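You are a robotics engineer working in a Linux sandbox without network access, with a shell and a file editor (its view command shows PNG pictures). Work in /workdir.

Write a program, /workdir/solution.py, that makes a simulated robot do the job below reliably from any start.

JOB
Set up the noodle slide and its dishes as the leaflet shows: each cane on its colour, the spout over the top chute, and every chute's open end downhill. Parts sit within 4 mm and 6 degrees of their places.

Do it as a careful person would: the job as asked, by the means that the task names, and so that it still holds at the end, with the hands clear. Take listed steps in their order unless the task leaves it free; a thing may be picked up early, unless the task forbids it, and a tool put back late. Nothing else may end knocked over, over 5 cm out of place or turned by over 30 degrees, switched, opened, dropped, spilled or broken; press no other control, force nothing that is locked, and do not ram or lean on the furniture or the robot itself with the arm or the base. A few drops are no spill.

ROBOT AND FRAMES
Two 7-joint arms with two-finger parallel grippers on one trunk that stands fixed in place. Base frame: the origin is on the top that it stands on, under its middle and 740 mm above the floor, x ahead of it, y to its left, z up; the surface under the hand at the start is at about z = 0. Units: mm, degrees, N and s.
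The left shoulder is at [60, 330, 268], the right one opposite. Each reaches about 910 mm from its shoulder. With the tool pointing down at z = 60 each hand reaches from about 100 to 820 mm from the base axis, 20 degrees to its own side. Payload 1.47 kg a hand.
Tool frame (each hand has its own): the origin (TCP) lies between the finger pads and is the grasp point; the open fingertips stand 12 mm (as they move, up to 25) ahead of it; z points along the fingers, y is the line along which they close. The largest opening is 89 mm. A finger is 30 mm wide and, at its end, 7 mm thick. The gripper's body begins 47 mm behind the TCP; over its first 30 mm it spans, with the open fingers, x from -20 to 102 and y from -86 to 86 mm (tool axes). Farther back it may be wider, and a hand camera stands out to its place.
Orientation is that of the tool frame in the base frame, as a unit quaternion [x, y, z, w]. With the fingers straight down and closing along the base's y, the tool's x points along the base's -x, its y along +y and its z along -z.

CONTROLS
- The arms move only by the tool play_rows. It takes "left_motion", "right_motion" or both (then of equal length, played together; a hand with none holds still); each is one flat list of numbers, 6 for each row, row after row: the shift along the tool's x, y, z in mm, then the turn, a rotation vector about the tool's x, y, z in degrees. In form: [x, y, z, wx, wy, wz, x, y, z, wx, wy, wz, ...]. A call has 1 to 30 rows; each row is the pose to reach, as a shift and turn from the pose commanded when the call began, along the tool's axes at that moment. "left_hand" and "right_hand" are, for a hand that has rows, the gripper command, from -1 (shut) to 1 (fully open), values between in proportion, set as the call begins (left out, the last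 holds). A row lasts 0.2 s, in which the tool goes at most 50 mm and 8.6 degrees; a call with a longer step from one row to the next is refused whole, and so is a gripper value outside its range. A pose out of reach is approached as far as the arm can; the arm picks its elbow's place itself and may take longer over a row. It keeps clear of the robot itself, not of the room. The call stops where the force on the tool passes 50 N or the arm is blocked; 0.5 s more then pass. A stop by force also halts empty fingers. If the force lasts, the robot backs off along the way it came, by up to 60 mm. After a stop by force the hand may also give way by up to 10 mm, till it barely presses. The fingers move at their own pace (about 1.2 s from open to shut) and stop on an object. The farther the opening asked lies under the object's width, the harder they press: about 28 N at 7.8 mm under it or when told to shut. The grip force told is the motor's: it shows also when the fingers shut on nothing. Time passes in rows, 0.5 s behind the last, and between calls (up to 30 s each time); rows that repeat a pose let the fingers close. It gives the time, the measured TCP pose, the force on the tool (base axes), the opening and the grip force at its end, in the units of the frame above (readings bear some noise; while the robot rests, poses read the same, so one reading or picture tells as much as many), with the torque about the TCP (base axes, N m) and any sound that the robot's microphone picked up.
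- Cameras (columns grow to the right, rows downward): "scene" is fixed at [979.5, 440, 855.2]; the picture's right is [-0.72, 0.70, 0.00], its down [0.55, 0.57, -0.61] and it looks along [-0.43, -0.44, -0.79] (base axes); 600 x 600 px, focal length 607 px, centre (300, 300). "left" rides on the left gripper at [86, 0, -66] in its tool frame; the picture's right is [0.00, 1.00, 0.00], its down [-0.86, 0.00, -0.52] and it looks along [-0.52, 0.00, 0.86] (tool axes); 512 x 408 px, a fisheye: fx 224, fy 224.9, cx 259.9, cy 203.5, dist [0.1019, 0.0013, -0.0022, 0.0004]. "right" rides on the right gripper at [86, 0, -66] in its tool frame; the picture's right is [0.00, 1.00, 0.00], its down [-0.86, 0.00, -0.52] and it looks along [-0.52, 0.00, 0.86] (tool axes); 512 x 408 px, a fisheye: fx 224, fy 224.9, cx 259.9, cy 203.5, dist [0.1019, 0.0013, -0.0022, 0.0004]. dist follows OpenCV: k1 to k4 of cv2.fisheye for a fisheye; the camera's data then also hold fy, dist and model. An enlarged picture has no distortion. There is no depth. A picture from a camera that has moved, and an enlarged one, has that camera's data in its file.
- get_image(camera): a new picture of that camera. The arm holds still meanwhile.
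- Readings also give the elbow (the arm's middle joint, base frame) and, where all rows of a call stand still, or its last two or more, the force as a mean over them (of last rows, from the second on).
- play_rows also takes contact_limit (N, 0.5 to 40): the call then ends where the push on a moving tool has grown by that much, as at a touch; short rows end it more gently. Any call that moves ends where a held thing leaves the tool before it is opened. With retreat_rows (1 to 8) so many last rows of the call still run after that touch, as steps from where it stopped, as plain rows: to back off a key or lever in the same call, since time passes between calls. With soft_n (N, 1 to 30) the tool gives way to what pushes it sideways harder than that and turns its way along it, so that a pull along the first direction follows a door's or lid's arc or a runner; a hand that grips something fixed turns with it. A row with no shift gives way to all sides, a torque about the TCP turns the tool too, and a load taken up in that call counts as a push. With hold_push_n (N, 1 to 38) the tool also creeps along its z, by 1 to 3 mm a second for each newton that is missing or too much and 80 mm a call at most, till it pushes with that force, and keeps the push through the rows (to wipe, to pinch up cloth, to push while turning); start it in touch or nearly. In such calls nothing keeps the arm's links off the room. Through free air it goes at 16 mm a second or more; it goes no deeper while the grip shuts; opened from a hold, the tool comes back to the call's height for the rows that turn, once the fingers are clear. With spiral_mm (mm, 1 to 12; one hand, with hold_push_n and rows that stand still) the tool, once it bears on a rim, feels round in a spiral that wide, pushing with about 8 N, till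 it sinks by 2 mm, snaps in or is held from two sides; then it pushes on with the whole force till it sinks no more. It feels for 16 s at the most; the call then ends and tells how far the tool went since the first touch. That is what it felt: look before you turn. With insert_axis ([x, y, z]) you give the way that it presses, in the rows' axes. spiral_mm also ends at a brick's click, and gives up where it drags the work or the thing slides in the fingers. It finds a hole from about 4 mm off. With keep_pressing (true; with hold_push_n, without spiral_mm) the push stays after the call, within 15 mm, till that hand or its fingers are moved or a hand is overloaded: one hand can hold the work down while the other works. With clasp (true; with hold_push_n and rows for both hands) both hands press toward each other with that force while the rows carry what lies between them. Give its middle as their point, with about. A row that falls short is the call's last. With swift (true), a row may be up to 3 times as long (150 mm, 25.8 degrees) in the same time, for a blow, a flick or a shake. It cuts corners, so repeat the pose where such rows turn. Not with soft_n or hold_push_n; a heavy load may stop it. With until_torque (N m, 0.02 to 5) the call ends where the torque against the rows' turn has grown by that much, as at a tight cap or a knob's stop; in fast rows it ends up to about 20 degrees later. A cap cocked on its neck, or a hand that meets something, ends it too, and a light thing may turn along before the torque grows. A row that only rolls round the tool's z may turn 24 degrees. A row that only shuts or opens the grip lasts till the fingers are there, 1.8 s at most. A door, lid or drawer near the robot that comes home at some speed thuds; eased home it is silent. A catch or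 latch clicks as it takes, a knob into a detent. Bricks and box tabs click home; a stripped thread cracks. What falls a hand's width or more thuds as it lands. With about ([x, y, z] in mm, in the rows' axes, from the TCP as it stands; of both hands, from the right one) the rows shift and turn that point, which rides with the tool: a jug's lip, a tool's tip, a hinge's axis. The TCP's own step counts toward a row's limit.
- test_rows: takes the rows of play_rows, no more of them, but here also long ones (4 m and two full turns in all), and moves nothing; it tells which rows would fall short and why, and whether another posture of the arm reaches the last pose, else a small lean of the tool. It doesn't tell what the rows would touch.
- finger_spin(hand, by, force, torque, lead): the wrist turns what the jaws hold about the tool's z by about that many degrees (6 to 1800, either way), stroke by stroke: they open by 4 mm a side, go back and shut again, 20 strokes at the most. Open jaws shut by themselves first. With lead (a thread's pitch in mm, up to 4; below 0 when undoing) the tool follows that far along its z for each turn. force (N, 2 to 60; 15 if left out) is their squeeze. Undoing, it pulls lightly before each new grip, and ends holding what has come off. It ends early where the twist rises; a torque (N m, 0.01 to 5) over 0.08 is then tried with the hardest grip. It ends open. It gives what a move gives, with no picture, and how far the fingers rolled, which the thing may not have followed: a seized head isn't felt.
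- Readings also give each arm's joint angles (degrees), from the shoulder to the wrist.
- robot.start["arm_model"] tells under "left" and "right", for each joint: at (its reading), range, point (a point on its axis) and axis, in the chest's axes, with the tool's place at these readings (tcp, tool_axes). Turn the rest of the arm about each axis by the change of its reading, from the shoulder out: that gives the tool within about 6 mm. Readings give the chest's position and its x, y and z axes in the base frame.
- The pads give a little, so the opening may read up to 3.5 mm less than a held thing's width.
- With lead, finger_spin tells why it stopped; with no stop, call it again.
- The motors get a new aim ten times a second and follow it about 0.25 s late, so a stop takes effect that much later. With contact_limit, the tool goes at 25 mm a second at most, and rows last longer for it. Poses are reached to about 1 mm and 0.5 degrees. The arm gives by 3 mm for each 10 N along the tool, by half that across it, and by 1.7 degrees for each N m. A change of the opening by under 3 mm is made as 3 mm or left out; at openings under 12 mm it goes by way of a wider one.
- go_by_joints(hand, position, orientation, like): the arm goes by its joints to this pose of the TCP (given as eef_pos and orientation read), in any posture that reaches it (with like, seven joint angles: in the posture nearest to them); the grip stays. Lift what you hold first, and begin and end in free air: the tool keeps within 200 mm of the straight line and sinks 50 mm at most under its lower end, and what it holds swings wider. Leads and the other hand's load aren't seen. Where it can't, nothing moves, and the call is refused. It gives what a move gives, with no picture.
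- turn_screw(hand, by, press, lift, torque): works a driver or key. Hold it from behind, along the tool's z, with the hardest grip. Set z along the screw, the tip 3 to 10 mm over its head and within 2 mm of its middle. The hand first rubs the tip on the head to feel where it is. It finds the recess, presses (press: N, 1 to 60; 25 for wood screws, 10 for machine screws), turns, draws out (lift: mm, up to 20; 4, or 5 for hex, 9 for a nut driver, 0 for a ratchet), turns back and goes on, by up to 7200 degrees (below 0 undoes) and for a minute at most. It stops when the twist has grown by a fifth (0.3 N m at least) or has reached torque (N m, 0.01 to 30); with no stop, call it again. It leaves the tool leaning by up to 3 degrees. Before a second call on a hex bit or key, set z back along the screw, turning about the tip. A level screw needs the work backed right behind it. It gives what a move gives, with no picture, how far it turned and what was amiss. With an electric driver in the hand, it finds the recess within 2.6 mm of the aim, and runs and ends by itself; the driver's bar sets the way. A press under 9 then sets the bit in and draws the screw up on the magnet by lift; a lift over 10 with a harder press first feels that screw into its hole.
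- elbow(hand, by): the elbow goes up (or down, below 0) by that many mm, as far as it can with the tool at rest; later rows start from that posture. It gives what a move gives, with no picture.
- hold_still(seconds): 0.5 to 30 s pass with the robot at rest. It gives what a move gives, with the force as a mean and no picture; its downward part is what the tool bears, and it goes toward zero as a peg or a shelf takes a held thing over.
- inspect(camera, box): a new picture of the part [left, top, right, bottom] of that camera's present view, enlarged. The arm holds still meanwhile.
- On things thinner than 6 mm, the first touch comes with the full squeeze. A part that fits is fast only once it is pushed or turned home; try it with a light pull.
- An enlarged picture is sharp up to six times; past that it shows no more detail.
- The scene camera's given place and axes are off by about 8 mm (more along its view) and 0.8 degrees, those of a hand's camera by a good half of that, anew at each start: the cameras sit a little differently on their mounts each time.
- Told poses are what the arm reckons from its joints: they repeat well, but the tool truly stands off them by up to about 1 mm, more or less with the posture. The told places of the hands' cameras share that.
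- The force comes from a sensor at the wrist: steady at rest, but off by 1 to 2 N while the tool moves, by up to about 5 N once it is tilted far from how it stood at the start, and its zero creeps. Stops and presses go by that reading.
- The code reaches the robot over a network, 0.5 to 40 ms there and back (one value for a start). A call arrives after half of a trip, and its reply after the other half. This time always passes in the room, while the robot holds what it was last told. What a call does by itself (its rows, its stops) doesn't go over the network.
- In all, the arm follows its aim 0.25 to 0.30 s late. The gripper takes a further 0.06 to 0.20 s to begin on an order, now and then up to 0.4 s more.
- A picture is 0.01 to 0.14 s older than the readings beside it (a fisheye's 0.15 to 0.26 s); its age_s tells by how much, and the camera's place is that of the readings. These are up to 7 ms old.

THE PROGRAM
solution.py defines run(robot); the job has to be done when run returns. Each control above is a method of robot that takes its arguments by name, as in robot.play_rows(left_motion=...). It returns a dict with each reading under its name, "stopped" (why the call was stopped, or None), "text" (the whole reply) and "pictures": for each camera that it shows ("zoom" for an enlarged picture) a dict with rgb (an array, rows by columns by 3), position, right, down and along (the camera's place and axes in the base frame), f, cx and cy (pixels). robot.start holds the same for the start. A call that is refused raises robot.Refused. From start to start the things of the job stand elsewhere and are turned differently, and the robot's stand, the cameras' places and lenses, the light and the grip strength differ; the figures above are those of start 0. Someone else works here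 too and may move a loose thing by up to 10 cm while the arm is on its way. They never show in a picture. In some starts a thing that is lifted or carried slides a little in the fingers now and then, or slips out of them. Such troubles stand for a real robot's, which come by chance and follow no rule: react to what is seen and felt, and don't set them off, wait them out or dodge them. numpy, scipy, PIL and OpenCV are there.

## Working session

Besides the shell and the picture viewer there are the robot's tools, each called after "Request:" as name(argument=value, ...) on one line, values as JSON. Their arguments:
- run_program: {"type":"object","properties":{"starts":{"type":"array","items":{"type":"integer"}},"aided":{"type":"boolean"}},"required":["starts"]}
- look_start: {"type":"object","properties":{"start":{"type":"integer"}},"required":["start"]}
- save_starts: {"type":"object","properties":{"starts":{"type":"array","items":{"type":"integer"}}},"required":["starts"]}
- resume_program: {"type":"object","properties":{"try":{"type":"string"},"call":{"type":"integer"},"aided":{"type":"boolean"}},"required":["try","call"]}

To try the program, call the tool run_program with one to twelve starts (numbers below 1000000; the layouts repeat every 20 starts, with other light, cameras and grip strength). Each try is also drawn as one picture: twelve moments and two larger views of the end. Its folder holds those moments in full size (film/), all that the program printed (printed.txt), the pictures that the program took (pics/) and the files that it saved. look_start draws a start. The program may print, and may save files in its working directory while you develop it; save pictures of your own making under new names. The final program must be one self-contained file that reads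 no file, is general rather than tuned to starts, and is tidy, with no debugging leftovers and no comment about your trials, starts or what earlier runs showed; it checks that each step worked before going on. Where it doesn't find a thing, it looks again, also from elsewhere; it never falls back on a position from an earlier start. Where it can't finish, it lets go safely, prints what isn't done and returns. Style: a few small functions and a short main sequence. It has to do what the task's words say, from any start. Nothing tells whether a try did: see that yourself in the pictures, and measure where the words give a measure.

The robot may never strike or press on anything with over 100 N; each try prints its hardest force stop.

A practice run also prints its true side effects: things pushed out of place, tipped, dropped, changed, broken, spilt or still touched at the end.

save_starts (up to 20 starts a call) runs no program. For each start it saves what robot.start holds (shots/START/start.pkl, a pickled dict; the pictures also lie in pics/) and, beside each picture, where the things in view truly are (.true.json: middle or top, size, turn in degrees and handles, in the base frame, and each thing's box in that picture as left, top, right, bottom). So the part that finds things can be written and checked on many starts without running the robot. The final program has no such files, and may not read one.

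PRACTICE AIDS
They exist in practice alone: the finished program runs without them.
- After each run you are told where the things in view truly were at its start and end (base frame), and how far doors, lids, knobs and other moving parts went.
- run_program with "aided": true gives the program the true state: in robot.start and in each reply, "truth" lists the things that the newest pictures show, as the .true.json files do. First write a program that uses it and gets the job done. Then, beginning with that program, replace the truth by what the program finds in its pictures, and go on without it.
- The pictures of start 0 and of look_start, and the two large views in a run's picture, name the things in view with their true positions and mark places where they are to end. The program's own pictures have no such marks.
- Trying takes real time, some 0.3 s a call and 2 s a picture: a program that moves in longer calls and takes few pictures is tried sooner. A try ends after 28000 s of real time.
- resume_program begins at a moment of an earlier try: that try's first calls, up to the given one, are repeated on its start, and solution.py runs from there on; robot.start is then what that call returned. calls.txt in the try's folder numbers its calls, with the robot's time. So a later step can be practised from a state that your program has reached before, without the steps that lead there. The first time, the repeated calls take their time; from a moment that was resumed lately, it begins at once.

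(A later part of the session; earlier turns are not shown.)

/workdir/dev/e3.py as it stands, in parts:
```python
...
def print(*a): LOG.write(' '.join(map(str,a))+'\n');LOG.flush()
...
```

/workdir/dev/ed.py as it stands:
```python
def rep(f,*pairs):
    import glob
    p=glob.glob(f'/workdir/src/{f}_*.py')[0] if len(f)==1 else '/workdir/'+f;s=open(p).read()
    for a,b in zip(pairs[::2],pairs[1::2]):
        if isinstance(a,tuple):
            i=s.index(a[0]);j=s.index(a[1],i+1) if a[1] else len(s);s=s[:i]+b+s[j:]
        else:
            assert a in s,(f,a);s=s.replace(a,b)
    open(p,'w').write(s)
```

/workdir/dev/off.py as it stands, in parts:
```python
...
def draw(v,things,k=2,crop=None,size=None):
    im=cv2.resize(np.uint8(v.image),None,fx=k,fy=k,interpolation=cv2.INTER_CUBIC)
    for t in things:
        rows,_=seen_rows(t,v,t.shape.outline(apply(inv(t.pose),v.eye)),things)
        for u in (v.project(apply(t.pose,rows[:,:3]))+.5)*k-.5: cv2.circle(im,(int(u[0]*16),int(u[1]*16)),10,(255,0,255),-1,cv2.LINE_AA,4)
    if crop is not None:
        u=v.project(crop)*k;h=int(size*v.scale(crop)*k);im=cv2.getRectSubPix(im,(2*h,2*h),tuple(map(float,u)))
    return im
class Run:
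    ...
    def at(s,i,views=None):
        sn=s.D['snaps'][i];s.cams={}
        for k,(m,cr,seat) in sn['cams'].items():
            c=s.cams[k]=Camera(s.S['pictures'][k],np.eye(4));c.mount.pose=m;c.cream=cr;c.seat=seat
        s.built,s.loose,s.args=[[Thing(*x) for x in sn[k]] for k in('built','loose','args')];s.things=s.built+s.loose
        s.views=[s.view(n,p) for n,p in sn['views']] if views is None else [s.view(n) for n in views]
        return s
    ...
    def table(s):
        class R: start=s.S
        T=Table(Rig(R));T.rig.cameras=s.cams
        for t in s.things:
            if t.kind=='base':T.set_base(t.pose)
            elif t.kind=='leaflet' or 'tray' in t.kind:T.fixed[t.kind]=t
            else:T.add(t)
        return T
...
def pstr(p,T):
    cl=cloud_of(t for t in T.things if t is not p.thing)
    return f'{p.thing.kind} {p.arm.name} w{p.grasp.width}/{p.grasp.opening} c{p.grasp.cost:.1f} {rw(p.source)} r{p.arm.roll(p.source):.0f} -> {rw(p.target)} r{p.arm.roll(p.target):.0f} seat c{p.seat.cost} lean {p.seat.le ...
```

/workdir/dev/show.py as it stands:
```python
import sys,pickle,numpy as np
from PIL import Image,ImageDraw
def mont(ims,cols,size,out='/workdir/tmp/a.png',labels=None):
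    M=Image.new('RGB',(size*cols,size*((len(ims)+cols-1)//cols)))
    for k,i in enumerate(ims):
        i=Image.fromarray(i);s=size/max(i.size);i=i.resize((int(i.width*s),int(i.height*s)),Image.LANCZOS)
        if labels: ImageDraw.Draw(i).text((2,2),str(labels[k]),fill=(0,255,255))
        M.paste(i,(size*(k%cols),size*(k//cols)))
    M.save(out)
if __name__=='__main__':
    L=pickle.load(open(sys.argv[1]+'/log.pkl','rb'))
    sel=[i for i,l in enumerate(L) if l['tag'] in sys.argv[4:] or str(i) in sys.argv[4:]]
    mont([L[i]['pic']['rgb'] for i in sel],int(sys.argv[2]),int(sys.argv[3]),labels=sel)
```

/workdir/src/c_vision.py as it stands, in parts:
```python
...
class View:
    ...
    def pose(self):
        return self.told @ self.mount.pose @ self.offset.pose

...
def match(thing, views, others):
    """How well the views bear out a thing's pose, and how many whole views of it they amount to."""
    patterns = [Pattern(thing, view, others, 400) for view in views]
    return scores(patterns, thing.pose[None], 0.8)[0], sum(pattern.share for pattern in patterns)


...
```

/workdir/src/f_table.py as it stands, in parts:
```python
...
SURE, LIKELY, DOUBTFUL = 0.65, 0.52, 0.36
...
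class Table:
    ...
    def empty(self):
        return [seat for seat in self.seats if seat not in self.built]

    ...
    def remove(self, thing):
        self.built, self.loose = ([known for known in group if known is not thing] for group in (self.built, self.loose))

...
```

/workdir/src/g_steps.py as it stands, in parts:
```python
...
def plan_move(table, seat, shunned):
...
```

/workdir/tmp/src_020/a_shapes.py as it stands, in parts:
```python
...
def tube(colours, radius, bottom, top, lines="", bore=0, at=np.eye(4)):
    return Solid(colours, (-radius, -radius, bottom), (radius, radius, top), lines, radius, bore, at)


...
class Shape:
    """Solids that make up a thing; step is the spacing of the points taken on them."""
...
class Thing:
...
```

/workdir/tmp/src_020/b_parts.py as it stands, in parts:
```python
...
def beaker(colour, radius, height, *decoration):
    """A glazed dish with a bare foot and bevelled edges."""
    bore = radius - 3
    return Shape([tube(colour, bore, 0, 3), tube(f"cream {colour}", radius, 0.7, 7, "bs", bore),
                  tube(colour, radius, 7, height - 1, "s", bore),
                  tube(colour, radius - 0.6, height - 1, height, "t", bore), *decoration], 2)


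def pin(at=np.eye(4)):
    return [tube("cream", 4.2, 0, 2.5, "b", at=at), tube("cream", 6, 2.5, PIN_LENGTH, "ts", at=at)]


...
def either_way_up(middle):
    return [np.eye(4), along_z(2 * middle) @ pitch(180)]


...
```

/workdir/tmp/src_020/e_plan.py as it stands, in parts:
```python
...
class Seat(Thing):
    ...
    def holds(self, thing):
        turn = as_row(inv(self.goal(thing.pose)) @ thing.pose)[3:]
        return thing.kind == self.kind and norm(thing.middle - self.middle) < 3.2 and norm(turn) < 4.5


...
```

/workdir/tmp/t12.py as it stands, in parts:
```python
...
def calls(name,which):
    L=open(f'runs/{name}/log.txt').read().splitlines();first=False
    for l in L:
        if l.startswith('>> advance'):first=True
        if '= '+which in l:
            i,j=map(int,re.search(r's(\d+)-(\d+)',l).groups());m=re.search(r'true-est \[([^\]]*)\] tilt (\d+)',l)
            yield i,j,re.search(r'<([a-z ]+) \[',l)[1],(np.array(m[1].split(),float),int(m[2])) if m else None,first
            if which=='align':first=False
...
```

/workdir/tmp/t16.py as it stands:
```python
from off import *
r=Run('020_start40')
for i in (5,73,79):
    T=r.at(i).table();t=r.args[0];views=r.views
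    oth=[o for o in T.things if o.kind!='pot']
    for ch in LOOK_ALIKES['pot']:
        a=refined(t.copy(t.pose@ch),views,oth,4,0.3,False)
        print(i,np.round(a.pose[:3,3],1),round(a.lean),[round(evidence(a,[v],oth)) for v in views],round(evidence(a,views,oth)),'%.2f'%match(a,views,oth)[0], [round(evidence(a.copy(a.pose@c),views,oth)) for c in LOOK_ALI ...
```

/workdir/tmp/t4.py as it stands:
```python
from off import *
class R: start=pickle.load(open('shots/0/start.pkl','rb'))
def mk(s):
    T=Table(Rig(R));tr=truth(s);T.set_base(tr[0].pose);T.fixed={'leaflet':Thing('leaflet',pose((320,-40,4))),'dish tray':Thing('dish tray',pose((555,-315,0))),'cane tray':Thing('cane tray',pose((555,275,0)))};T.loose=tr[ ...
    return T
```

View /workdir/tmp/a.png

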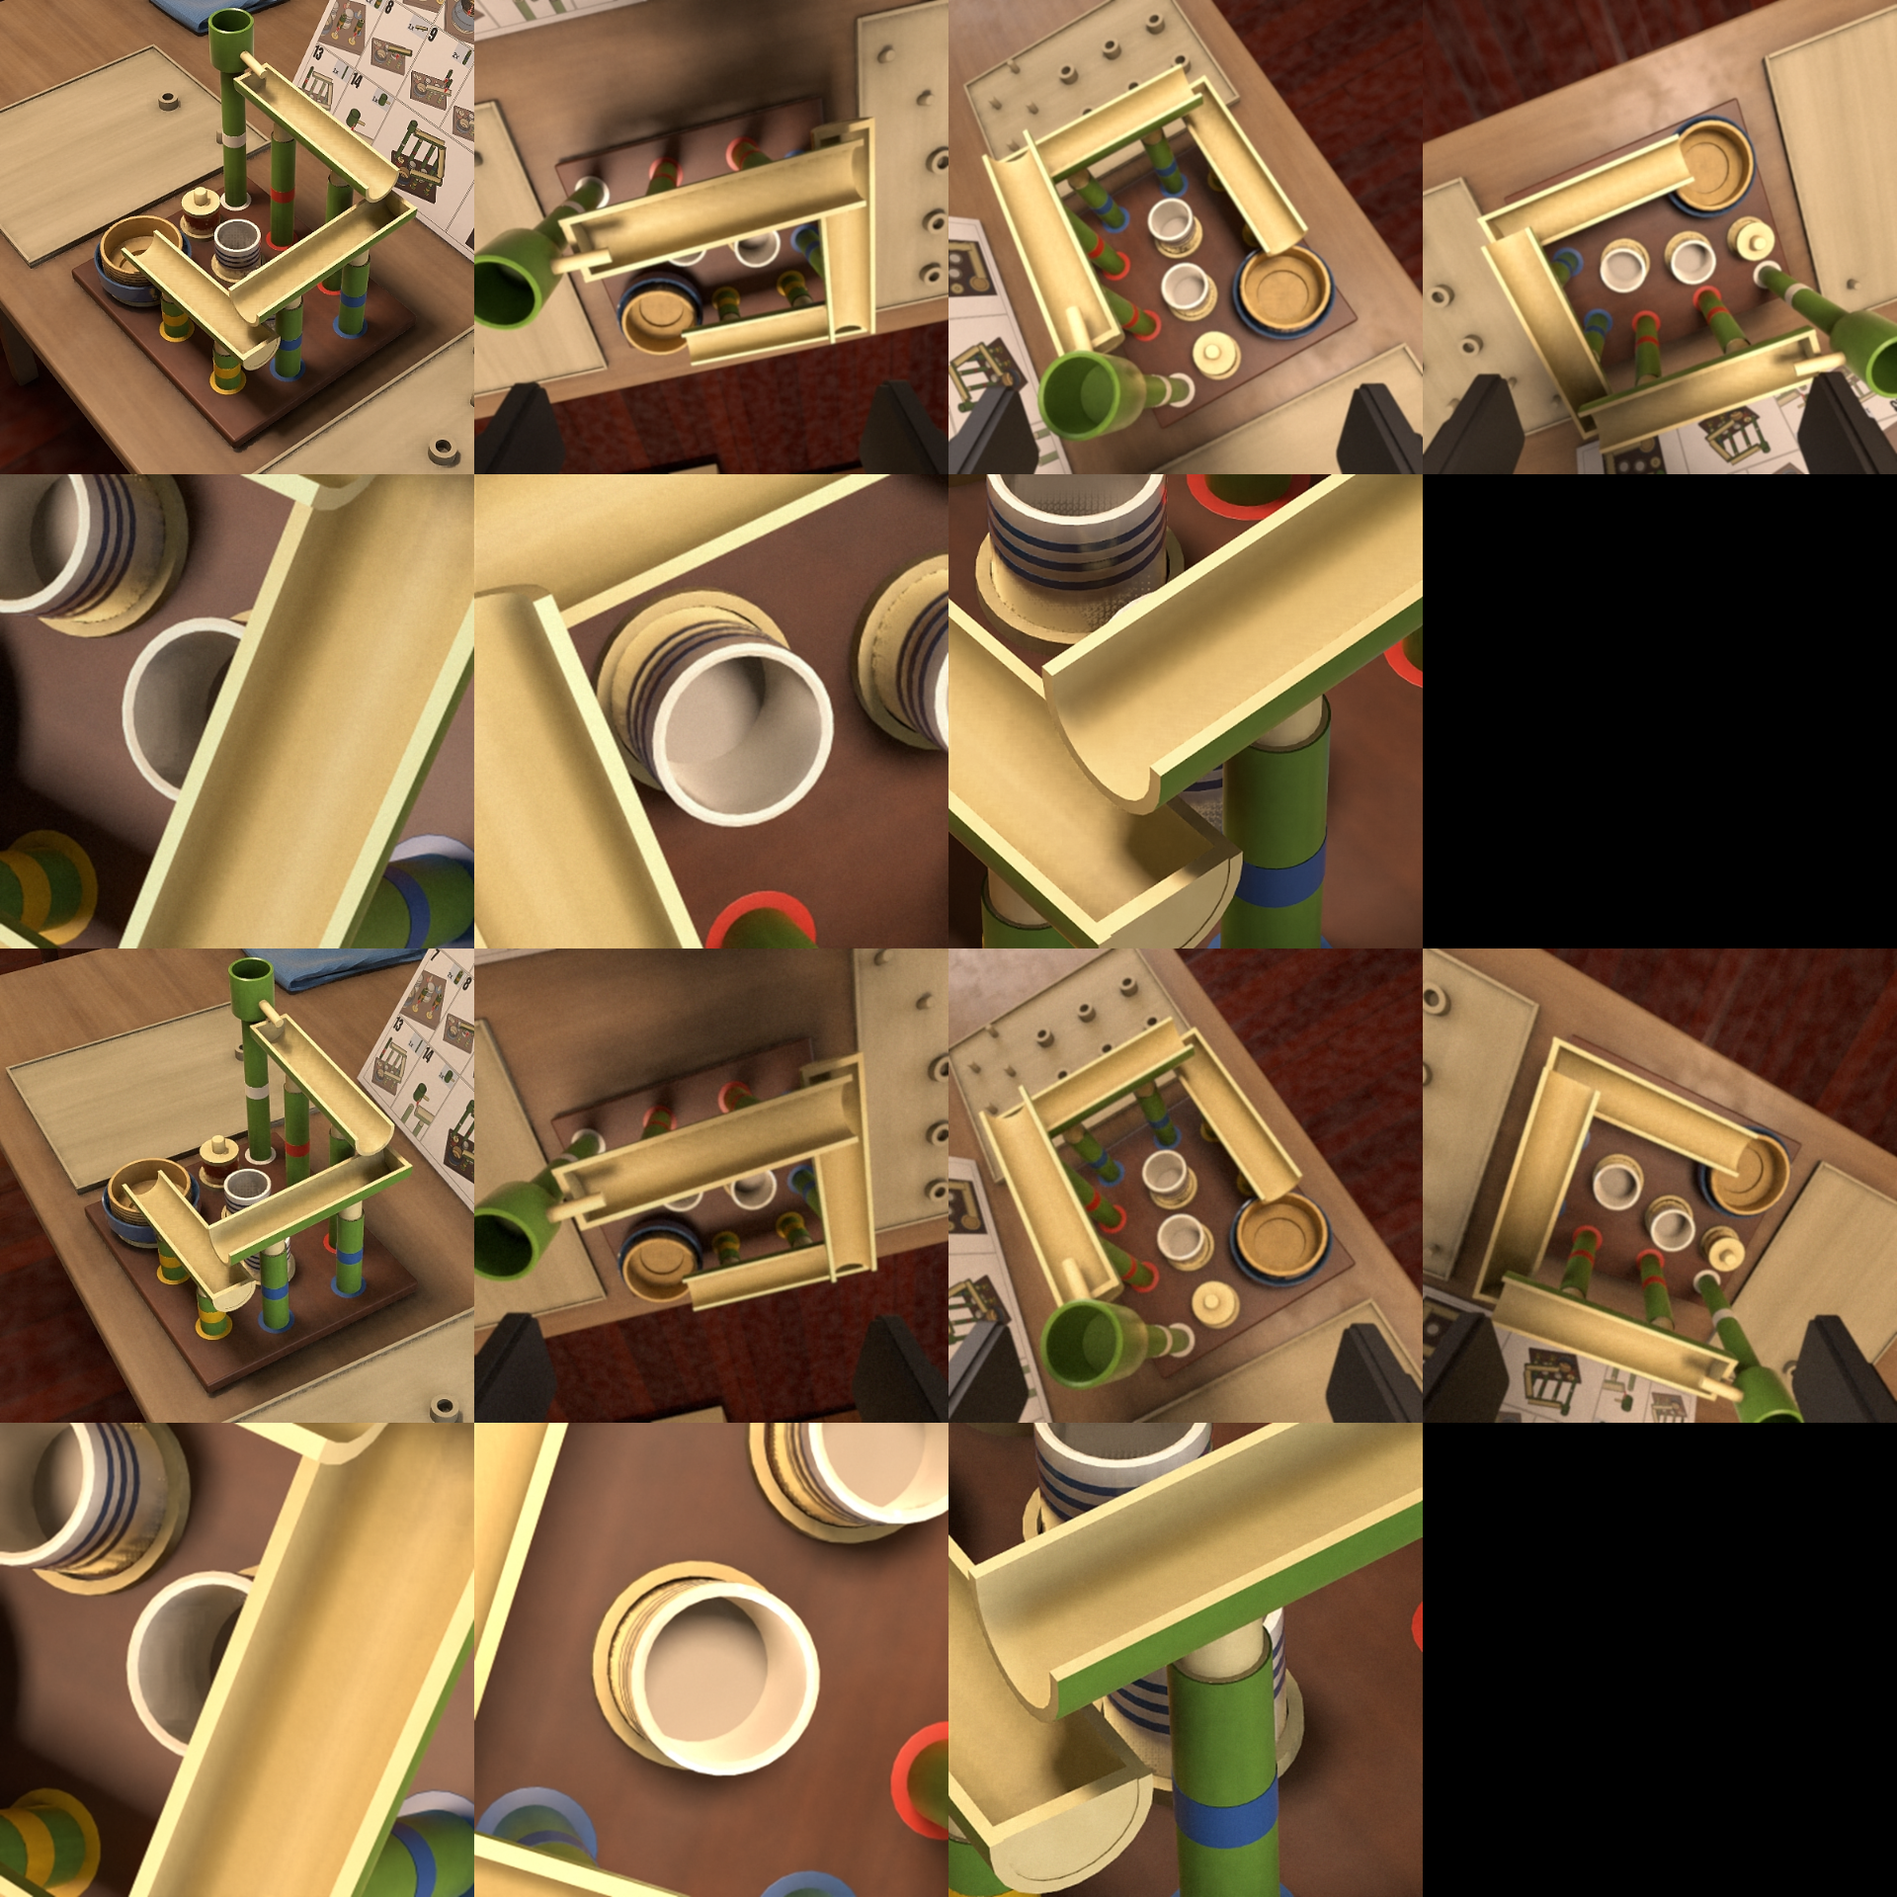

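```bash
cd /workdir && grep -HE "= pin_down .*<(cup|pot) .*tilt (1[0-9][0-9]|9[0-9]|8[0-9]) .*v[0-9]+,v[0-9]+,v[0-9]+" runs/01*/log.txt | sed -E 's/true-est \[[^]]*\]//' | cut -c1-200 | head -20; cat src/a_*.py | sed -n 1,282p
```

```text
runs/019_start19/log.txt:  = pin_down s50-51 <cup [ 584.2 -207.7   36.7   54.3   18.3  108.6]  tilt 91 yaw 107.0> v59,v60,v61,v62,v63  -> 0.65 cpu 5.0
"""Sets up the noodle slide and its dishes, in the order of the leaflet.

Every thing has a small solid model. The models are matched to the pictures to
find the things and to calibrate the cameras, and they keep the hands clear.
Poses are 4 x 4 matrices in the base frame; units are mm, degrees and N.
"""
import heapq
import itertools
from collections import Counter, defaultdict, namedtuple
from contextlib import suppress
from functools import cached_property, lru_cache

import cv2
import numpy as np
from numpy.linalg import inv, norm
from scipy.optimize import least_squares
from scipy.spatial import KDTree
from scipy.spatial.transform import Rotation


# ---------------------------------------------------------------- geometry

def unit(v):
    return np.asarray(v, float) / (norm(v, axis=-1, keepdims=True) + 1e-12)


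def pose(shift=(0, 0, 0), turn=(0, 0, 0)):
    """The pose with this position and rotation vector."""
    matrix = np.eye(4)
    matrix[:3, :3] = cv2.Rodrigues(np.radians(np.asarray(turn, float)))[0]
    matrix[:3, 3] = shift
    return matrix


def spin(angle):
    return pose(turn=(0, 0, angle))


def pitch(angle):
    return pose(turn=(0, angle, 0))


def along_z(distance):
    return pose((0, 0, distance))


def as_row(matrix):
    """Position and rotation vector of a pose."""
    return np.r_[matrix[:3, 3], Rotation.from_matrix(matrix[:3, :3]).as_rotvec(degrees=True)]


def apply(matrix, points):
    return np.asarray(points) @ matrix[:3, :3].T + matrix[:3, 3]


def angle_between(a, b):
    return np.degrees(np.arccos(np.clip(unit(a) @ unit(b), -1, 1)))


def gap(a, b):
    """How far apart two poses are."""
    return norm(a[:3, 3] - b[:3, 3])


def is_near(a, b, distance, angle):
    return gap(a, b) < distance and norm(as_row(inv(a) @ b)[3:]) < angle


def nearest_turn(goal, at):
    """The goal, turned about its own axis to come as near to the pose at as it can."""
    change = inv(goal) @ at
    return goal @ spin(np.degrees(np.arctan2(change[1, 0] - change[0, 1], change[0, 0] + change[1, 1])))


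def ball(centre, radius):
    return centre + radius * unit(grid(*[range(-2, 3)] * 3))


def spaced(low, high, step):
    """The middles of equal pieces, at most step long, of an interval."""
    count = max(1, int(np.ceil((high - low) / step)))
    return low + (np.arange(count) + 0.5) * (high - low) / count


def grid(*axes):
    return np.stack(np.meshgrid(*axes, indexing="ij"), -1).reshape(-1, len(axes))


def radials(radius, step):
    """Level unit vectors to points about step apart round a circle."""
    angles = spaced(0, 2 * np.pi, min(step / radius, 0.8))
    return np.c_[np.cos(angles), np.sin(angles), 0 * angles]


# ---------------------------------------------------------------- solid models

UP = np.array([0.0, 0.0, 1.0])


class Solid:
    """A box, or what a box holds of a tube about its z axis.

    colours: of the outside, and of the ends and the bore.
    lines: the outlines that show in a picture: (t)op, (b)ottom, (s)ides.
    """

    def __init__(self, colours, low, high, lines="", outer=0, bore=0, at=np.eye(4)):
        self.skin, self.cut = colours.split()[0], colours.split()[-1]
        self.low, self.high = np.array(low, float), np.array(high, float)
        self.lines, self.outer, self.bore = lines, outer, bore
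        self.at, self.into = at, inv(at)

    def moved(self, change):
        return Solid(f"{self.skin} {self.cut}", self.low, self.high, self.lines, self.outer, self.bore, change @ self.at)

    def _place(self, points, extra):
        """Rows of each point that lies in the box, in the shape's frame, and its extra."""
        keep = ((points > self.low - 1e-6) & (points < self.high + 1e-6)).all(1)
        extra = np.broadcast_to(extra, (len(points), np.shape(extra)[-1]))
        return np.c_[apply(self.at, points), extra][keep]

    def edges(self, step):
        """Rows of point and direction along the ends' outlines."""
        turned = self.at[:3, :3].T
        for end, z in (("b", self.low[2]), ("t", self.high[2])):
            if end not in self.lines:
                continue
            for radius in filter(None, (self.outer, self.bore)):
                out = radials(radius, step)
                yield self._place(radius * out + z * UP, np.cross(UP, out) @ turned)
            for x, y, _ in () if self.outer else (self.low, self.high):
                yield self._place(grid(spaced(self.low[0], self.high[0], step), y, z), turned[0])
                yield self._place(grid(x, spaced(self.low[1], self.high[1], step), z), turned[1])

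    def flanks(self, eye, step):
        """Rows of point and direction along a tube's sides, as seen from eye."""
        x, y, _ = apply(self.into, eye)
        if "s" in self.lines and np.hypot(x, y) > self.outer:
            heights = spaced(self.low[2], self.high[2], step)
            for side in (-1, 1):
                a = np.arctan2(y, x) + side * np.arccos(self.outer / np.hypot(x, y))
                line = grid(self.outer * np.cos(a), self.outer * np.sin(a), heights)
                yield self._place(line, self.at[:3, 2])

    def surface(self, step):
        """Rows of point and colour number all over the solid."""
        skin, cut = [list(COLOURS).index(self.skin)], [list(COLOURS).index(self.cut)]
        spans = [np.linspace(a, b, int((b - a) / step) + 2) for a, b in zip(self.low, self.high)]
        if not self.outer:
            points = grid(*spans)
            yield self._place(points[((points == self.low) | (points == self.high)).any(1)], cut)
            return
        rings = [(self.outer, z, skin) for z in spaced(self.low[2], self.high[2], step)]
        rings += [(self.bore, z, cut) for z in spans[2] if self.bore]
        rings += [(r, z, cut) for r in spaced(self.bore, self.outer, step) for z in spans[2][[0, -1]]]
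        for radius, z, colour in rings:
            yield self._place(radius * radials(radius, step) + z * UP, colour)

    def distance(self, points):
        """How far points lie outside the solid; below 0 inside it."""
        local = apply(self.into, points).T
        beyond = np.maximum(self.low[:, None] - local, local - self.high[:, None])
        if self.outer:
            radius = np.hypot(local[0], local[1])
            wall = np.maximum(radius - self.outer, self.bore - radius if self.bore else -np.inf)
            beyond = np.array([np.maximum(wall, beyond[:2].max(0)), beyond[2]])
        return norm(np.maximum(beyond, 0), axis=0) + np.minimum(beyond.max(0), 0)

    def hides(self, points, eye, graze=0.3):
        """Which of the sight lines from points to eye pass through the solid."""
        start = apply(self.into, points).T
        way = apply(self.into, eye)[:, None] - start + 1e-9
        a, b = (self.low[:, None] + graze - start) / way, (self.high[:, None] - graze - start) / way
        enter, leave = np.minimum(a, b).max(0).clip(0), np.maximum(a, b).min(0).clip(None, 1)
        if not self.outer:
            return enter < leave
        speed = way[0] ** 2 + way[1] ** 2
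        middle = -(start[0] * way[0] + start[1] * way[1]) / speed
        miss = start[0] ** 2 + start[1] ** 2 - middle ** 2 * speed
        outer, inner = (np.sqrt(np.maximum(r ** 2 - miss, 0) / speed)
                        for r in (self.outer - graze, self.bore + graze))
        enter, leave = np.maximum(enter, middle - outer), np.minimum(leave, middle + outer)
        return (enter < leave) & ((enter < middle - inner) | (leave > middle + inner))


def tube(colours, radius, bottom, top, lines="", bore=0, at=np.eye(4)):
    return Solid(colours, (-radius, -radius, bottom), (radius, radius, top), lines, radius, bore, at)


def shuffled(rows):
    """The rows in an order in which any first few are a fair sample."""
    return np.random.default_rng(0).permutation(np.vstack(list(rows)))


class Shape:
    """Solids that make up a thing; step is the spacing of the points taken on them."""

    def __init__(self, solids, step=2.5):
        self.solids, self.step = solids, step
        corners = np.vstack([apply(s.at, grid(*zip(s.low, s.high))) for s in solids])
        self.middle, self.half_size = (corners.max(0) + corners.min(0)) / 2, np.ptp(corners, axis=0) / 2
        self.radius = norm(corners - self.middle, axis=1).max()

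    @cached_property
    def surface(self):
        return shuffled(rows for s in self.solids for rows in s.surface(1.5 * self.step))

    @cached_property
    def edges(self):
        return [rows for s in self.solids for rows in s.edges(self.step)]

    def moved(self, change):
        return Shape([solid.moved(change) for solid in self.solids], self.step)

    def turns(self, distance):
        """The turns about its own axes that move its farthest points by distance."""
        return np.degrees(distance / np.sqrt(self.half_size @ self.half_size - self.half_size ** 2))

    def outline(self, eye):
        return shuffled(self.edges + [rows for s in self.solids for rows in s.flanks(eye, self.step)])

    def facing(self, eye, count):
        """Of count surface rows, the third that faces eye most squarely."""
        rows = self.surface[:count]
        rise = self.distance(rows[:, :3] + unit(eye - rows[:, :3]))
        return rows[np.argsort(-rise)[:count // 3]]

    def distance(self, points):
        return np.min([s.distance(points) for s in self.solids], 0)


class Thing:
    def __init__(self, kind, at=np.eye(4), shape=None):
        self.kind, self.pose, self.shape = kind, at, shape or SHAPES[kind]

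    @property
    def middle(self):
        return apply(self.pose, self.shape.middle)

    @property
    def points(self):
        return apply(self.pose, self.shape.surface[:, :3])

    @property
    def bottom(self):
        return self.points[:, 2].min()

    @property
    def lean(self):
        return angle_between(self.pose[:3, 2], UP)

    def copy(self, at=None):
        return Thing(self.kind, self.pose if at is None else at, self.shape)

    def resting(self, attitude, place):
        """A copy in this attitude with its middle over place, and its lowest point at place's height."""
        turned = self.copy(attitude)
        return self.copy(pose(place - np.r_[turned.middle[:2], turned.bottom]) @ attitude)

    def around(self, margin):
        return np.vstack([ball(point, margin) for point in self.points[:40]])

    def clashes(self, others):
        """Whether the thing would be inside one of the others, or be the double of one."""
        points = apply(self.pose, self.shape.surface[:100, :3]) + 4.5 * UP
        for other in others:
            if norm(other.middle - self.middle) < other.shape.radius + self.shape.radius:
                apart = np.sort(other.shape.distance(apply(inv(other.pose), points)))
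                if apart[12] < 0.5 or (other.kind == self.kind and apart[45] < 7):
                    return True
        return False

    def hides(self, points, eye):
        hidden = np.zeros(len(points), bool)
        towards = self.middle - eye
        near = towards @ towards - (unit(points - eye) @ towards) ** 2 < self.shape.radius ** 2
        if near.any():
            into = inv(self.pose)
            points, eye = apply(into, points[near]), apply(into, eye)
            hidden[near] = np.any([s.hides(points, eye) for s in self.shape.solids], 0)
        return hidden
```

```bash
cd /workdir && grep -HE "<(cup|pot) .*tilt ([1-9][0-9]+) " runs/*/log.txt | sed -E 's/true-est \[[^]]*\]//' | grep -E "pin_down|align" | cut -c1-160 | head; ./py - <<'E'
from off import *
r=Run('019_start19');r.at(51)
ims=[cv2.resize(v.rgb,(400,400)) for v in r.views]
ims2=[cv2.resize(draw(v,r.args,2),(400,400),interpolation=cv2.INTER_AREA) for v in r.views]
cv2.imwrite('tmp/a.png',np.vstack([np.hstack(ims),np.hstack(ims2)])[:,:,::-1])
E
```

```text
runs/011_start0/log.txt:  = pin_down s129-130 <pot [437.5 -10.3  20.6  -7.1  10.4  69. ]  tilt 11 yaw 147.0> v118,v119  3 -> 0.78 cpu 0.8
runs/011_start0/log.txt:  = pin_down s132-133 <pot [436.7  -9.2  19.4  -7.    8.2  70.3]  tilt 11 yaw 147.0> v120,v121,v122  -> 0.74 cpu 1.0
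runs/011_start0/log.txt:  = pin_down s139-140 <pot [436.4 -10.   18.4  -6.7   8.2  68.8]  tilt 11 yaw 147.0> v125,v126  3 -> 0.76 cpu 0.8
runs/011_start0/log.txt:  = pin_down s141-142 <pot [436.6 -10.2  19.1  -6.8   7.9  70.8]  tilt 11 yaw 147.0> v127  3 -> 0.75 cpu 0.3
runs/013_start4/log.txt:  = align s123-124  <pot [ 574.1 -163.1   19.5   -0.7   -0.1  -12.1]  tilt 10 yaw -112.0> v100,v101 -> 0.58 cpu 1.0
runs/013_start4/log.txt:  = pin_down s127-128 <pot [ 575.5 -161.8   18.2   -8.    -5.5  -13.3]  tilt 10 yaw -112.0> v102,v103,v104  -> 0.71 cpu 2.2
runs/013_start4/log.txt:  = pin_down s134-135 <pot [ 574.7 -161.6   17.9   -7.7   -6.   -12.7]  tilt 10 yaw -112.0> v108,v109  3 -> 0.73 cpu 0.7
runs/013_start4/log.txt:  = pin_down s136-137 <pot [ 574.7 -162.1   17.8   -8.1   -5.5  -14.4]  tilt 10 yaw -112.0> v110  3 -> 0.70 cpu 0.3
runs/013_start4/log.txt:  = align s142-143  <pot [ 577.6 -160.2   20.6  -10.9   -9.8    9. ]  tilt 14 yaw -92.0> v113,v114 -> 0.72 cpu 1.0
runs/013_start4/log.txt:  = pin_down s146-147 <pot [ 576.6 -159.8   20.3   -9.8  -10.1   11.5]  tilt 14 yaw -92.0> v115,v116,v117  -> 0.73 cpu 1.2
```

View /workdir/tmp/a.png

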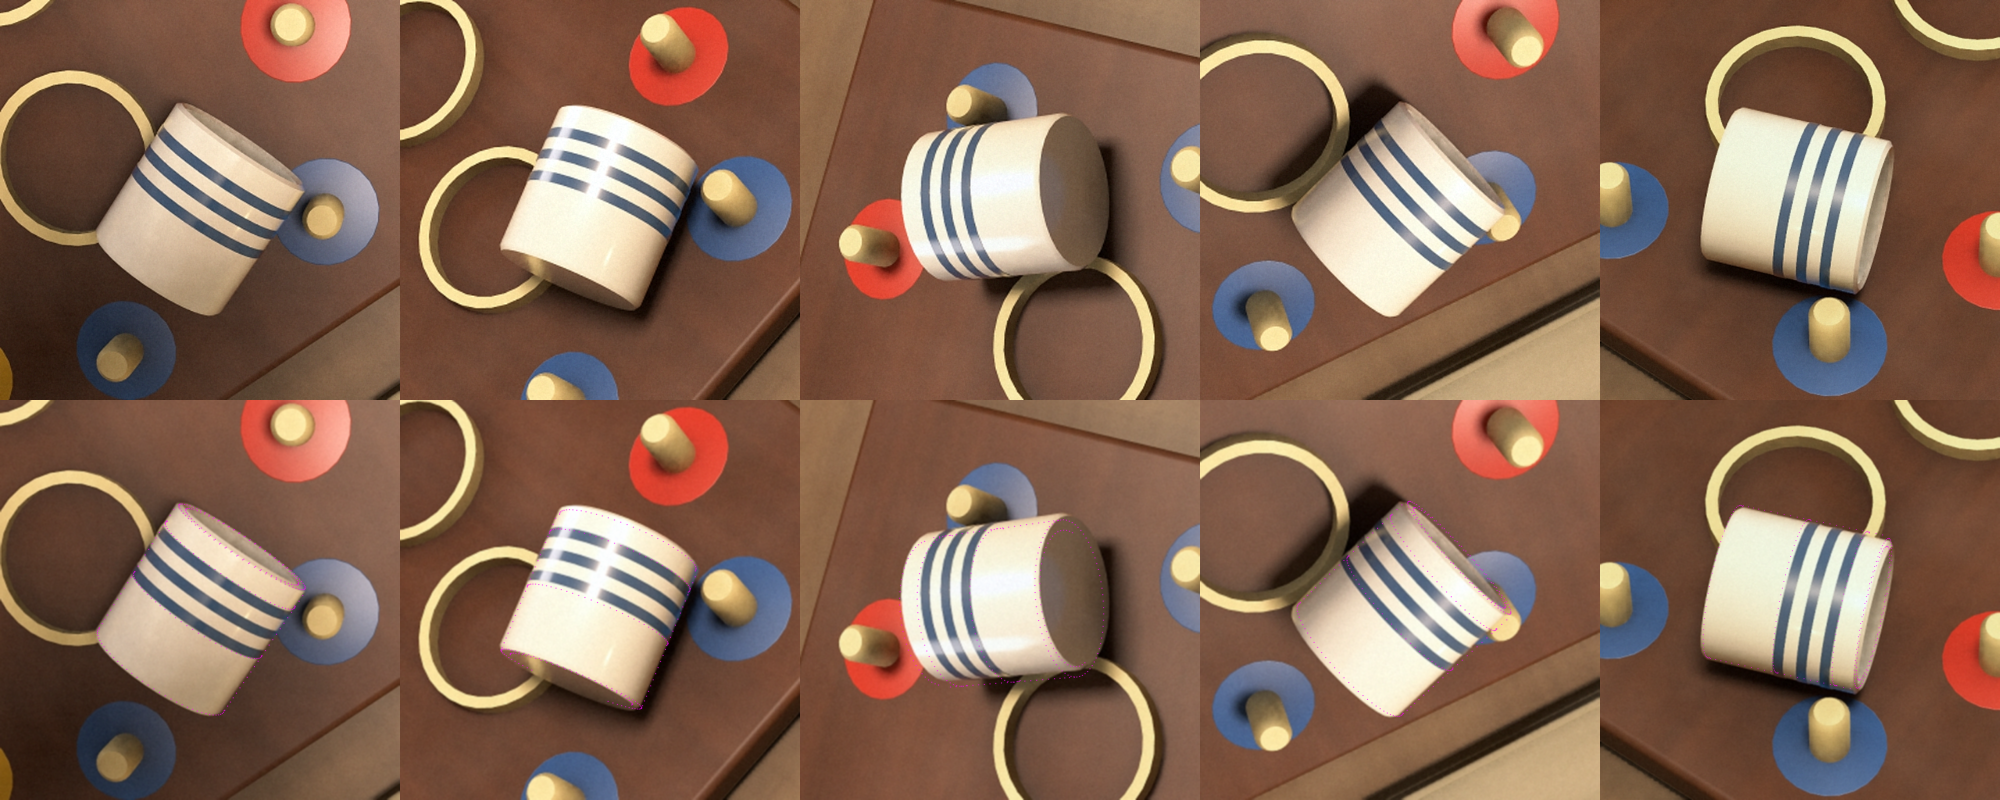

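```bash
cd /workdir && ./py - <<'E'
from ed import rep
rep('b',('def beaker','def pin('),'''def beaker(colour, radius, height, *decoration):
    """A glazed dish with bevelled edges, whose foot mirrors what it stands on."""
    bore, foot = radius - 3, f"cream {colour}"
    return Shape([tube(colour, bore, 0, 3), tube(foot, radius, 0.7, 2, "b"), tube(foot, radius, 2, 7, "s", bore),
                  tube(colour, radius, 7, height - 1, "s", bore),
                  tube(colour, radius - 0.6, height - 1, height, "t", bore), *decoration], 2)


''')
rep('f','''            if score < LIKELY or not seat.holds(seen):
''','''            if score < LIKELY or not (seat.holds(seen) or match(seat, views, self.things)[0] > 0.8 * score):
''')
E
sed -n '/^def beaker/,/^def chute/p' src/b_*.py; grep -h "= plan_move" runs/019_*/log.txt | awk '$NF>25' | cut -c1-330;  ./py tmp/t16.py; cat tmp/t6.py
```

```text
def beaker(colour, radius, height, *decoration):
    """A glazed dish with bevelled edges, whose foot mirrors what it stands on."""
    bore, foot = radius - 3, f"cream {colour}"
    return Shape([tube(colour, bore, 0, 3), tube(foot, radius, 0.7, 2, "b"), tube(foot, radius, 2, 7, "s", bore),
                  tube(colour, radius, 7, height - 1, "s", bore),
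                  tube(colour, radius - 0.6, height - 1, height, "t", bore), *decoration], 2)


def pin(at=np.eye(4)):
    return [tube("cream", 4.2, 0, 2.5, "b", at=at), tube("cream", 6, 2.5, PIN_LENGTH, "ts", at=at)]


def chute_shape():
  = plan_move s187-188  <blue cane [ 454.8  -95.1   16.    -0.    -0.  -177.6] true-est [-60.8 195.1 -21. ] tilt 90 yaw -106.0>  -> PLAN left <blue cane [347.  111.3   9.6  55.1 -15.8  74.1] true-est [ 1.3  1.8 -2.6] tilt 90 yaw -106.0> w 24/46 seatc 0 src [384.7 100.4  30.7  14.8  -4.3 -16.1] roll 204 dst [453.6 179.7  40.6 -12
  = plan_move s340-341  <cup [ 511.4 -114.3   16.    -0.     0.   -85. ] true-est [ 0.6  0.3 -0. ] tilt 0 yaw -46.0>  -> PLAN left <cup [ 505.5 -115.5   17.6    7.5    0.4  165.6] true-est [3.5 1.4 0.8] tilt 0 yaw -46.0> w 46/56 seatc 0 src [520.  -99.5  67.5 -19.2 -25.9  67.4] roll 277 dst [519.9 -99.   67.4 -13.8 -25.1  61.2] 
  = plan_move s186-187  <blue cane [ 634.6 -226.9   16.     0.    -0.   -91.9] true-est [-125.6  407.9  -15. ] tilt 90 yaw 9.0>  -> PLAN right <blue cane [317.7 115.5   1.   -0.1  -0.1 -89.2] true-est [-0.7  0.5 -0.9] tilt 0 yaw -27.0> w 24/46 seatc 0 src [319.3 113.9  82.2 -14.7  13.  -41.1] roll 273 dst [ 633.2 -225.2   97.2  
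  = plan_move s200-201  <blue cane [ 554.6 -224.2   16.     0.    -0.   -92. ] true-est [79.4 -3.8  0. ] tilt 0 yaw 144.0>  -> PLAN left <chute [539.6 175.    7.7  -0.4   0.1  90.3] true-est [-0.5  0.6 -0.6] tilt 0 yaw 90.0> w 40/50 seatc 0 src [539.3 175.   62.8   0.4  -0.1 -89.7] roll 108 dst [675.3 175.9  62.1   0.    0.  -89
  = plan_move s305-306  <chute [ 662.7 -135.7  144.     0.    -0.   -91.9] true-est [-68.7 -91.9 -45. ] tilt 0 yaw 178.0>  -> PLAN left <chute [674.8 175.1   8.4   0.5  -0.4  90.2] true-est [-0.  -0.3 -1.1] tilt 0 yaw 90.0> w 40/62 seatc 0 src [675.2 174.7  63.5  -0.5   0.4 -89.8] roll 104 dst [539.8 171.9  62.1   0.    0.  -89.
5 [ 493.3 -388.5    3.4] 1 [103, 108, 118] 329 0.70 [329, 156]
5 [ 493.6 -388.5   36.5] 179 [50, 54, 59] 163 0.54 [163, 327]
73 [ 494.7 -389.1   38.7] 180 [61, 65] 126 0.53 [126, 272]
73 [ 494.4 -389.1    6.6] 1 [141, 136] 277 0.72 [277, 128]
79 [ 494.3 -388.7   38. ] 180 [61, 62, 23, 64, 65] 275 0.48 [275, 608]
79 [ 494.1 -388.8    6. ] 1 [131, 128, 66, 144, 140] 609 0.65 [609, 275]
exec(open('tmp/t4.py').read())
rg=np.random.default_rng(int(sys.argv[1]))
for n in range(int(sys.argv[2])):
    s=rg.integers(20);T=mk(s);T.fixed['leaflet'].pose=pose((360,0,4));k=rg.integers(17) if len(sys.argv)<4 else int(rg.choice(sys.argv[3:]))
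    for st in T.seats[:k+1]:
        t=[t for t in T.loose if t.kind==st.kind][0];T.remove(t)
    T.built=T.seats[:k]
    cl=cloud_of(T.things)
    for _ in range(200):
        f=rg.random();p=(t.middle*f+st.middle*(1-f)+rg.normal(size=3)*30)*(1,1,0)
        att=spin(rg.random()*360)@(pose(turn=(rg.choice([75,-75,90,180]),0,0)) if t.kind=='chute' else pitch({'lid':40,'basin':0,'basket':0}.get(t.kind,90)))
        x=t.resting(att,p);p[2]=cl[KDTree(x.points[:,:2]).query(cl[:,:2],distance_upper_bound=5)[0]<4,2].max(initial=0)
        x=t.resting(att,p)
        if p[2]<(12 if n%2 else 37):break
    T.loose.append(x);print(s,k,x.kind,x.middle.round(),'lean %.0f'%x.lean,'z',p[2])
    for _ in range(4):
        t0=time.time()
        try:p=plan_move(T,st,[])
        except Setback as e: print('   FAIL',e,'%.0fs'%(time.time()-t0));break
        print('   %.0fs'%(time.time()-t0),pstr(p,T).replace('  ',' ').replace('.  ',' ').replace('. ',' '))
        T.remove(p.thing);T.add(p.thing.copy(p.target@inv(p.source)@p.at))
        if st in T.built:break
```

```bash
cd /workdir && grep -h "= plan_move" runs/019_*/log.txt | awk '$NF>25{print $3,$NF}'; cat > tmp/t18.py <<'E'
from off import *
import off
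cp=off.choose_plan;calls=[]
def w(arms,choices,seats,things,shunned):
    t0=time.process_time();p=cp(arms,choices,seats,things,shunned);calls.append('%s%s>%d:%s%.0f'%('~' if isinstance(choices[0],Seat) else '',choices[0].kind[:5],len(seats),'+' if p else '-',time.process_time()-t0));return p
off.choose_plan=w
for a in sys.argv[1:]:
    n,i,*flip=a.split(':');T=Run(n).at(int(i)).table();calls.clear()
    if flip:
        s=T.seats[int(flip[0])];T.remove(s);T.loose.append(Thing(s.kind,s.pose@either_way_up(23)[1]))
    t0=time.process_time()
    try:print(a,pstr(plan_move(T,T.empty[0],[]),T))
    except Setback as e:print(a,e)
    print('%.0fs'%(time.process_time()-t0),' '.join(calls),flush=True)
E
(timeout 560 ./py tmp/t18.py 019_start19:305 019_start13:340 > tmp/o1.txt 2>&1 &); timeout 560 ./py tmp/t18.py 019_start19:186 019_start19:200; cat tmp/o1.txt
```

```text
s187-188 27.7
s340-341 97.3
s186-187 321.9
s200-201 338.5
s305-306 76.9
019_start19:186 blue cane right w24/46 c1.5 [319. 114.  82. -15.  13.] r273 -> [ 633. -225.   97.   13.  -15.] r68 seat c0 lean 0 e1.5 c0.0 e0.4 c0.0
314s blue >6:-9 blue >5:-9 ~blue >6:+11 blue >1:-11 ~blue >6:+7 blue >1:-8 ~blue >6:+8 blue >1:-12 ~blue >6:-10 ~blue >6:+6 blue >1:-8 ~blue >6:-5 ~blue >6:+6 blue >1:-10 ~blue >6:+5 blue >1:-9 ~blue >6:+8 blue >1:-10 ~blue >6:+8 blue >1:-4 ~blue >6:+7 blue >1:-3 ~blue >6:+5 blue >1:-3 ~blue >6:+5 blue >1:-3 ~blue >6:+5 blue >1:-3 ~blue >6:+5 blue >1:-3 ~blue >6:+6 blue >1:-4 ~blue >6:+5 blue >1:-3 ~blue >6:+3 blue >1:-3 ~blue >6:+4 blue >1:-2 ~blue >6:+4 blue >1:-3 ~blue >6:+3 blue >1:-2 ~blue >6:+4 blue >1:-3 ~blue >6:+3 blue >1:-2 ~blue >6:+3 blue >1:-3 ~blue >6:+2 blue >1:-2 ~blue >6:+3 blue >1:-3 ~blue >6:+2 blue >1:-2 ~blue >6:+3 blue >1:-3 ~blue >6:+3 blue >1:-2 ~blue >6:+3 blue >1:-2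 ~blue >6:+2 blue >1:-1 blue >31:-11 blue >1:+1
019_start19:305 chute left w40/62 c3.8 [675. 175.  64.  -0.   0.] r104 -> [540. 172.  62.   0.   0.] r108 seat c0 lean 0 e0.0 c0.0 e0.0 c0.0
89s chute>1:-88 chute>4:+0
019_start13:340 cup left w46/56 c6.5 [520. -99.  67. -20. -27.] r277 -> [520. -99.  67. -14. -26.] r273 seat c0 lean 0 e1.3 c0.0 e1.0 c1.6
122s cup>1:+122
```

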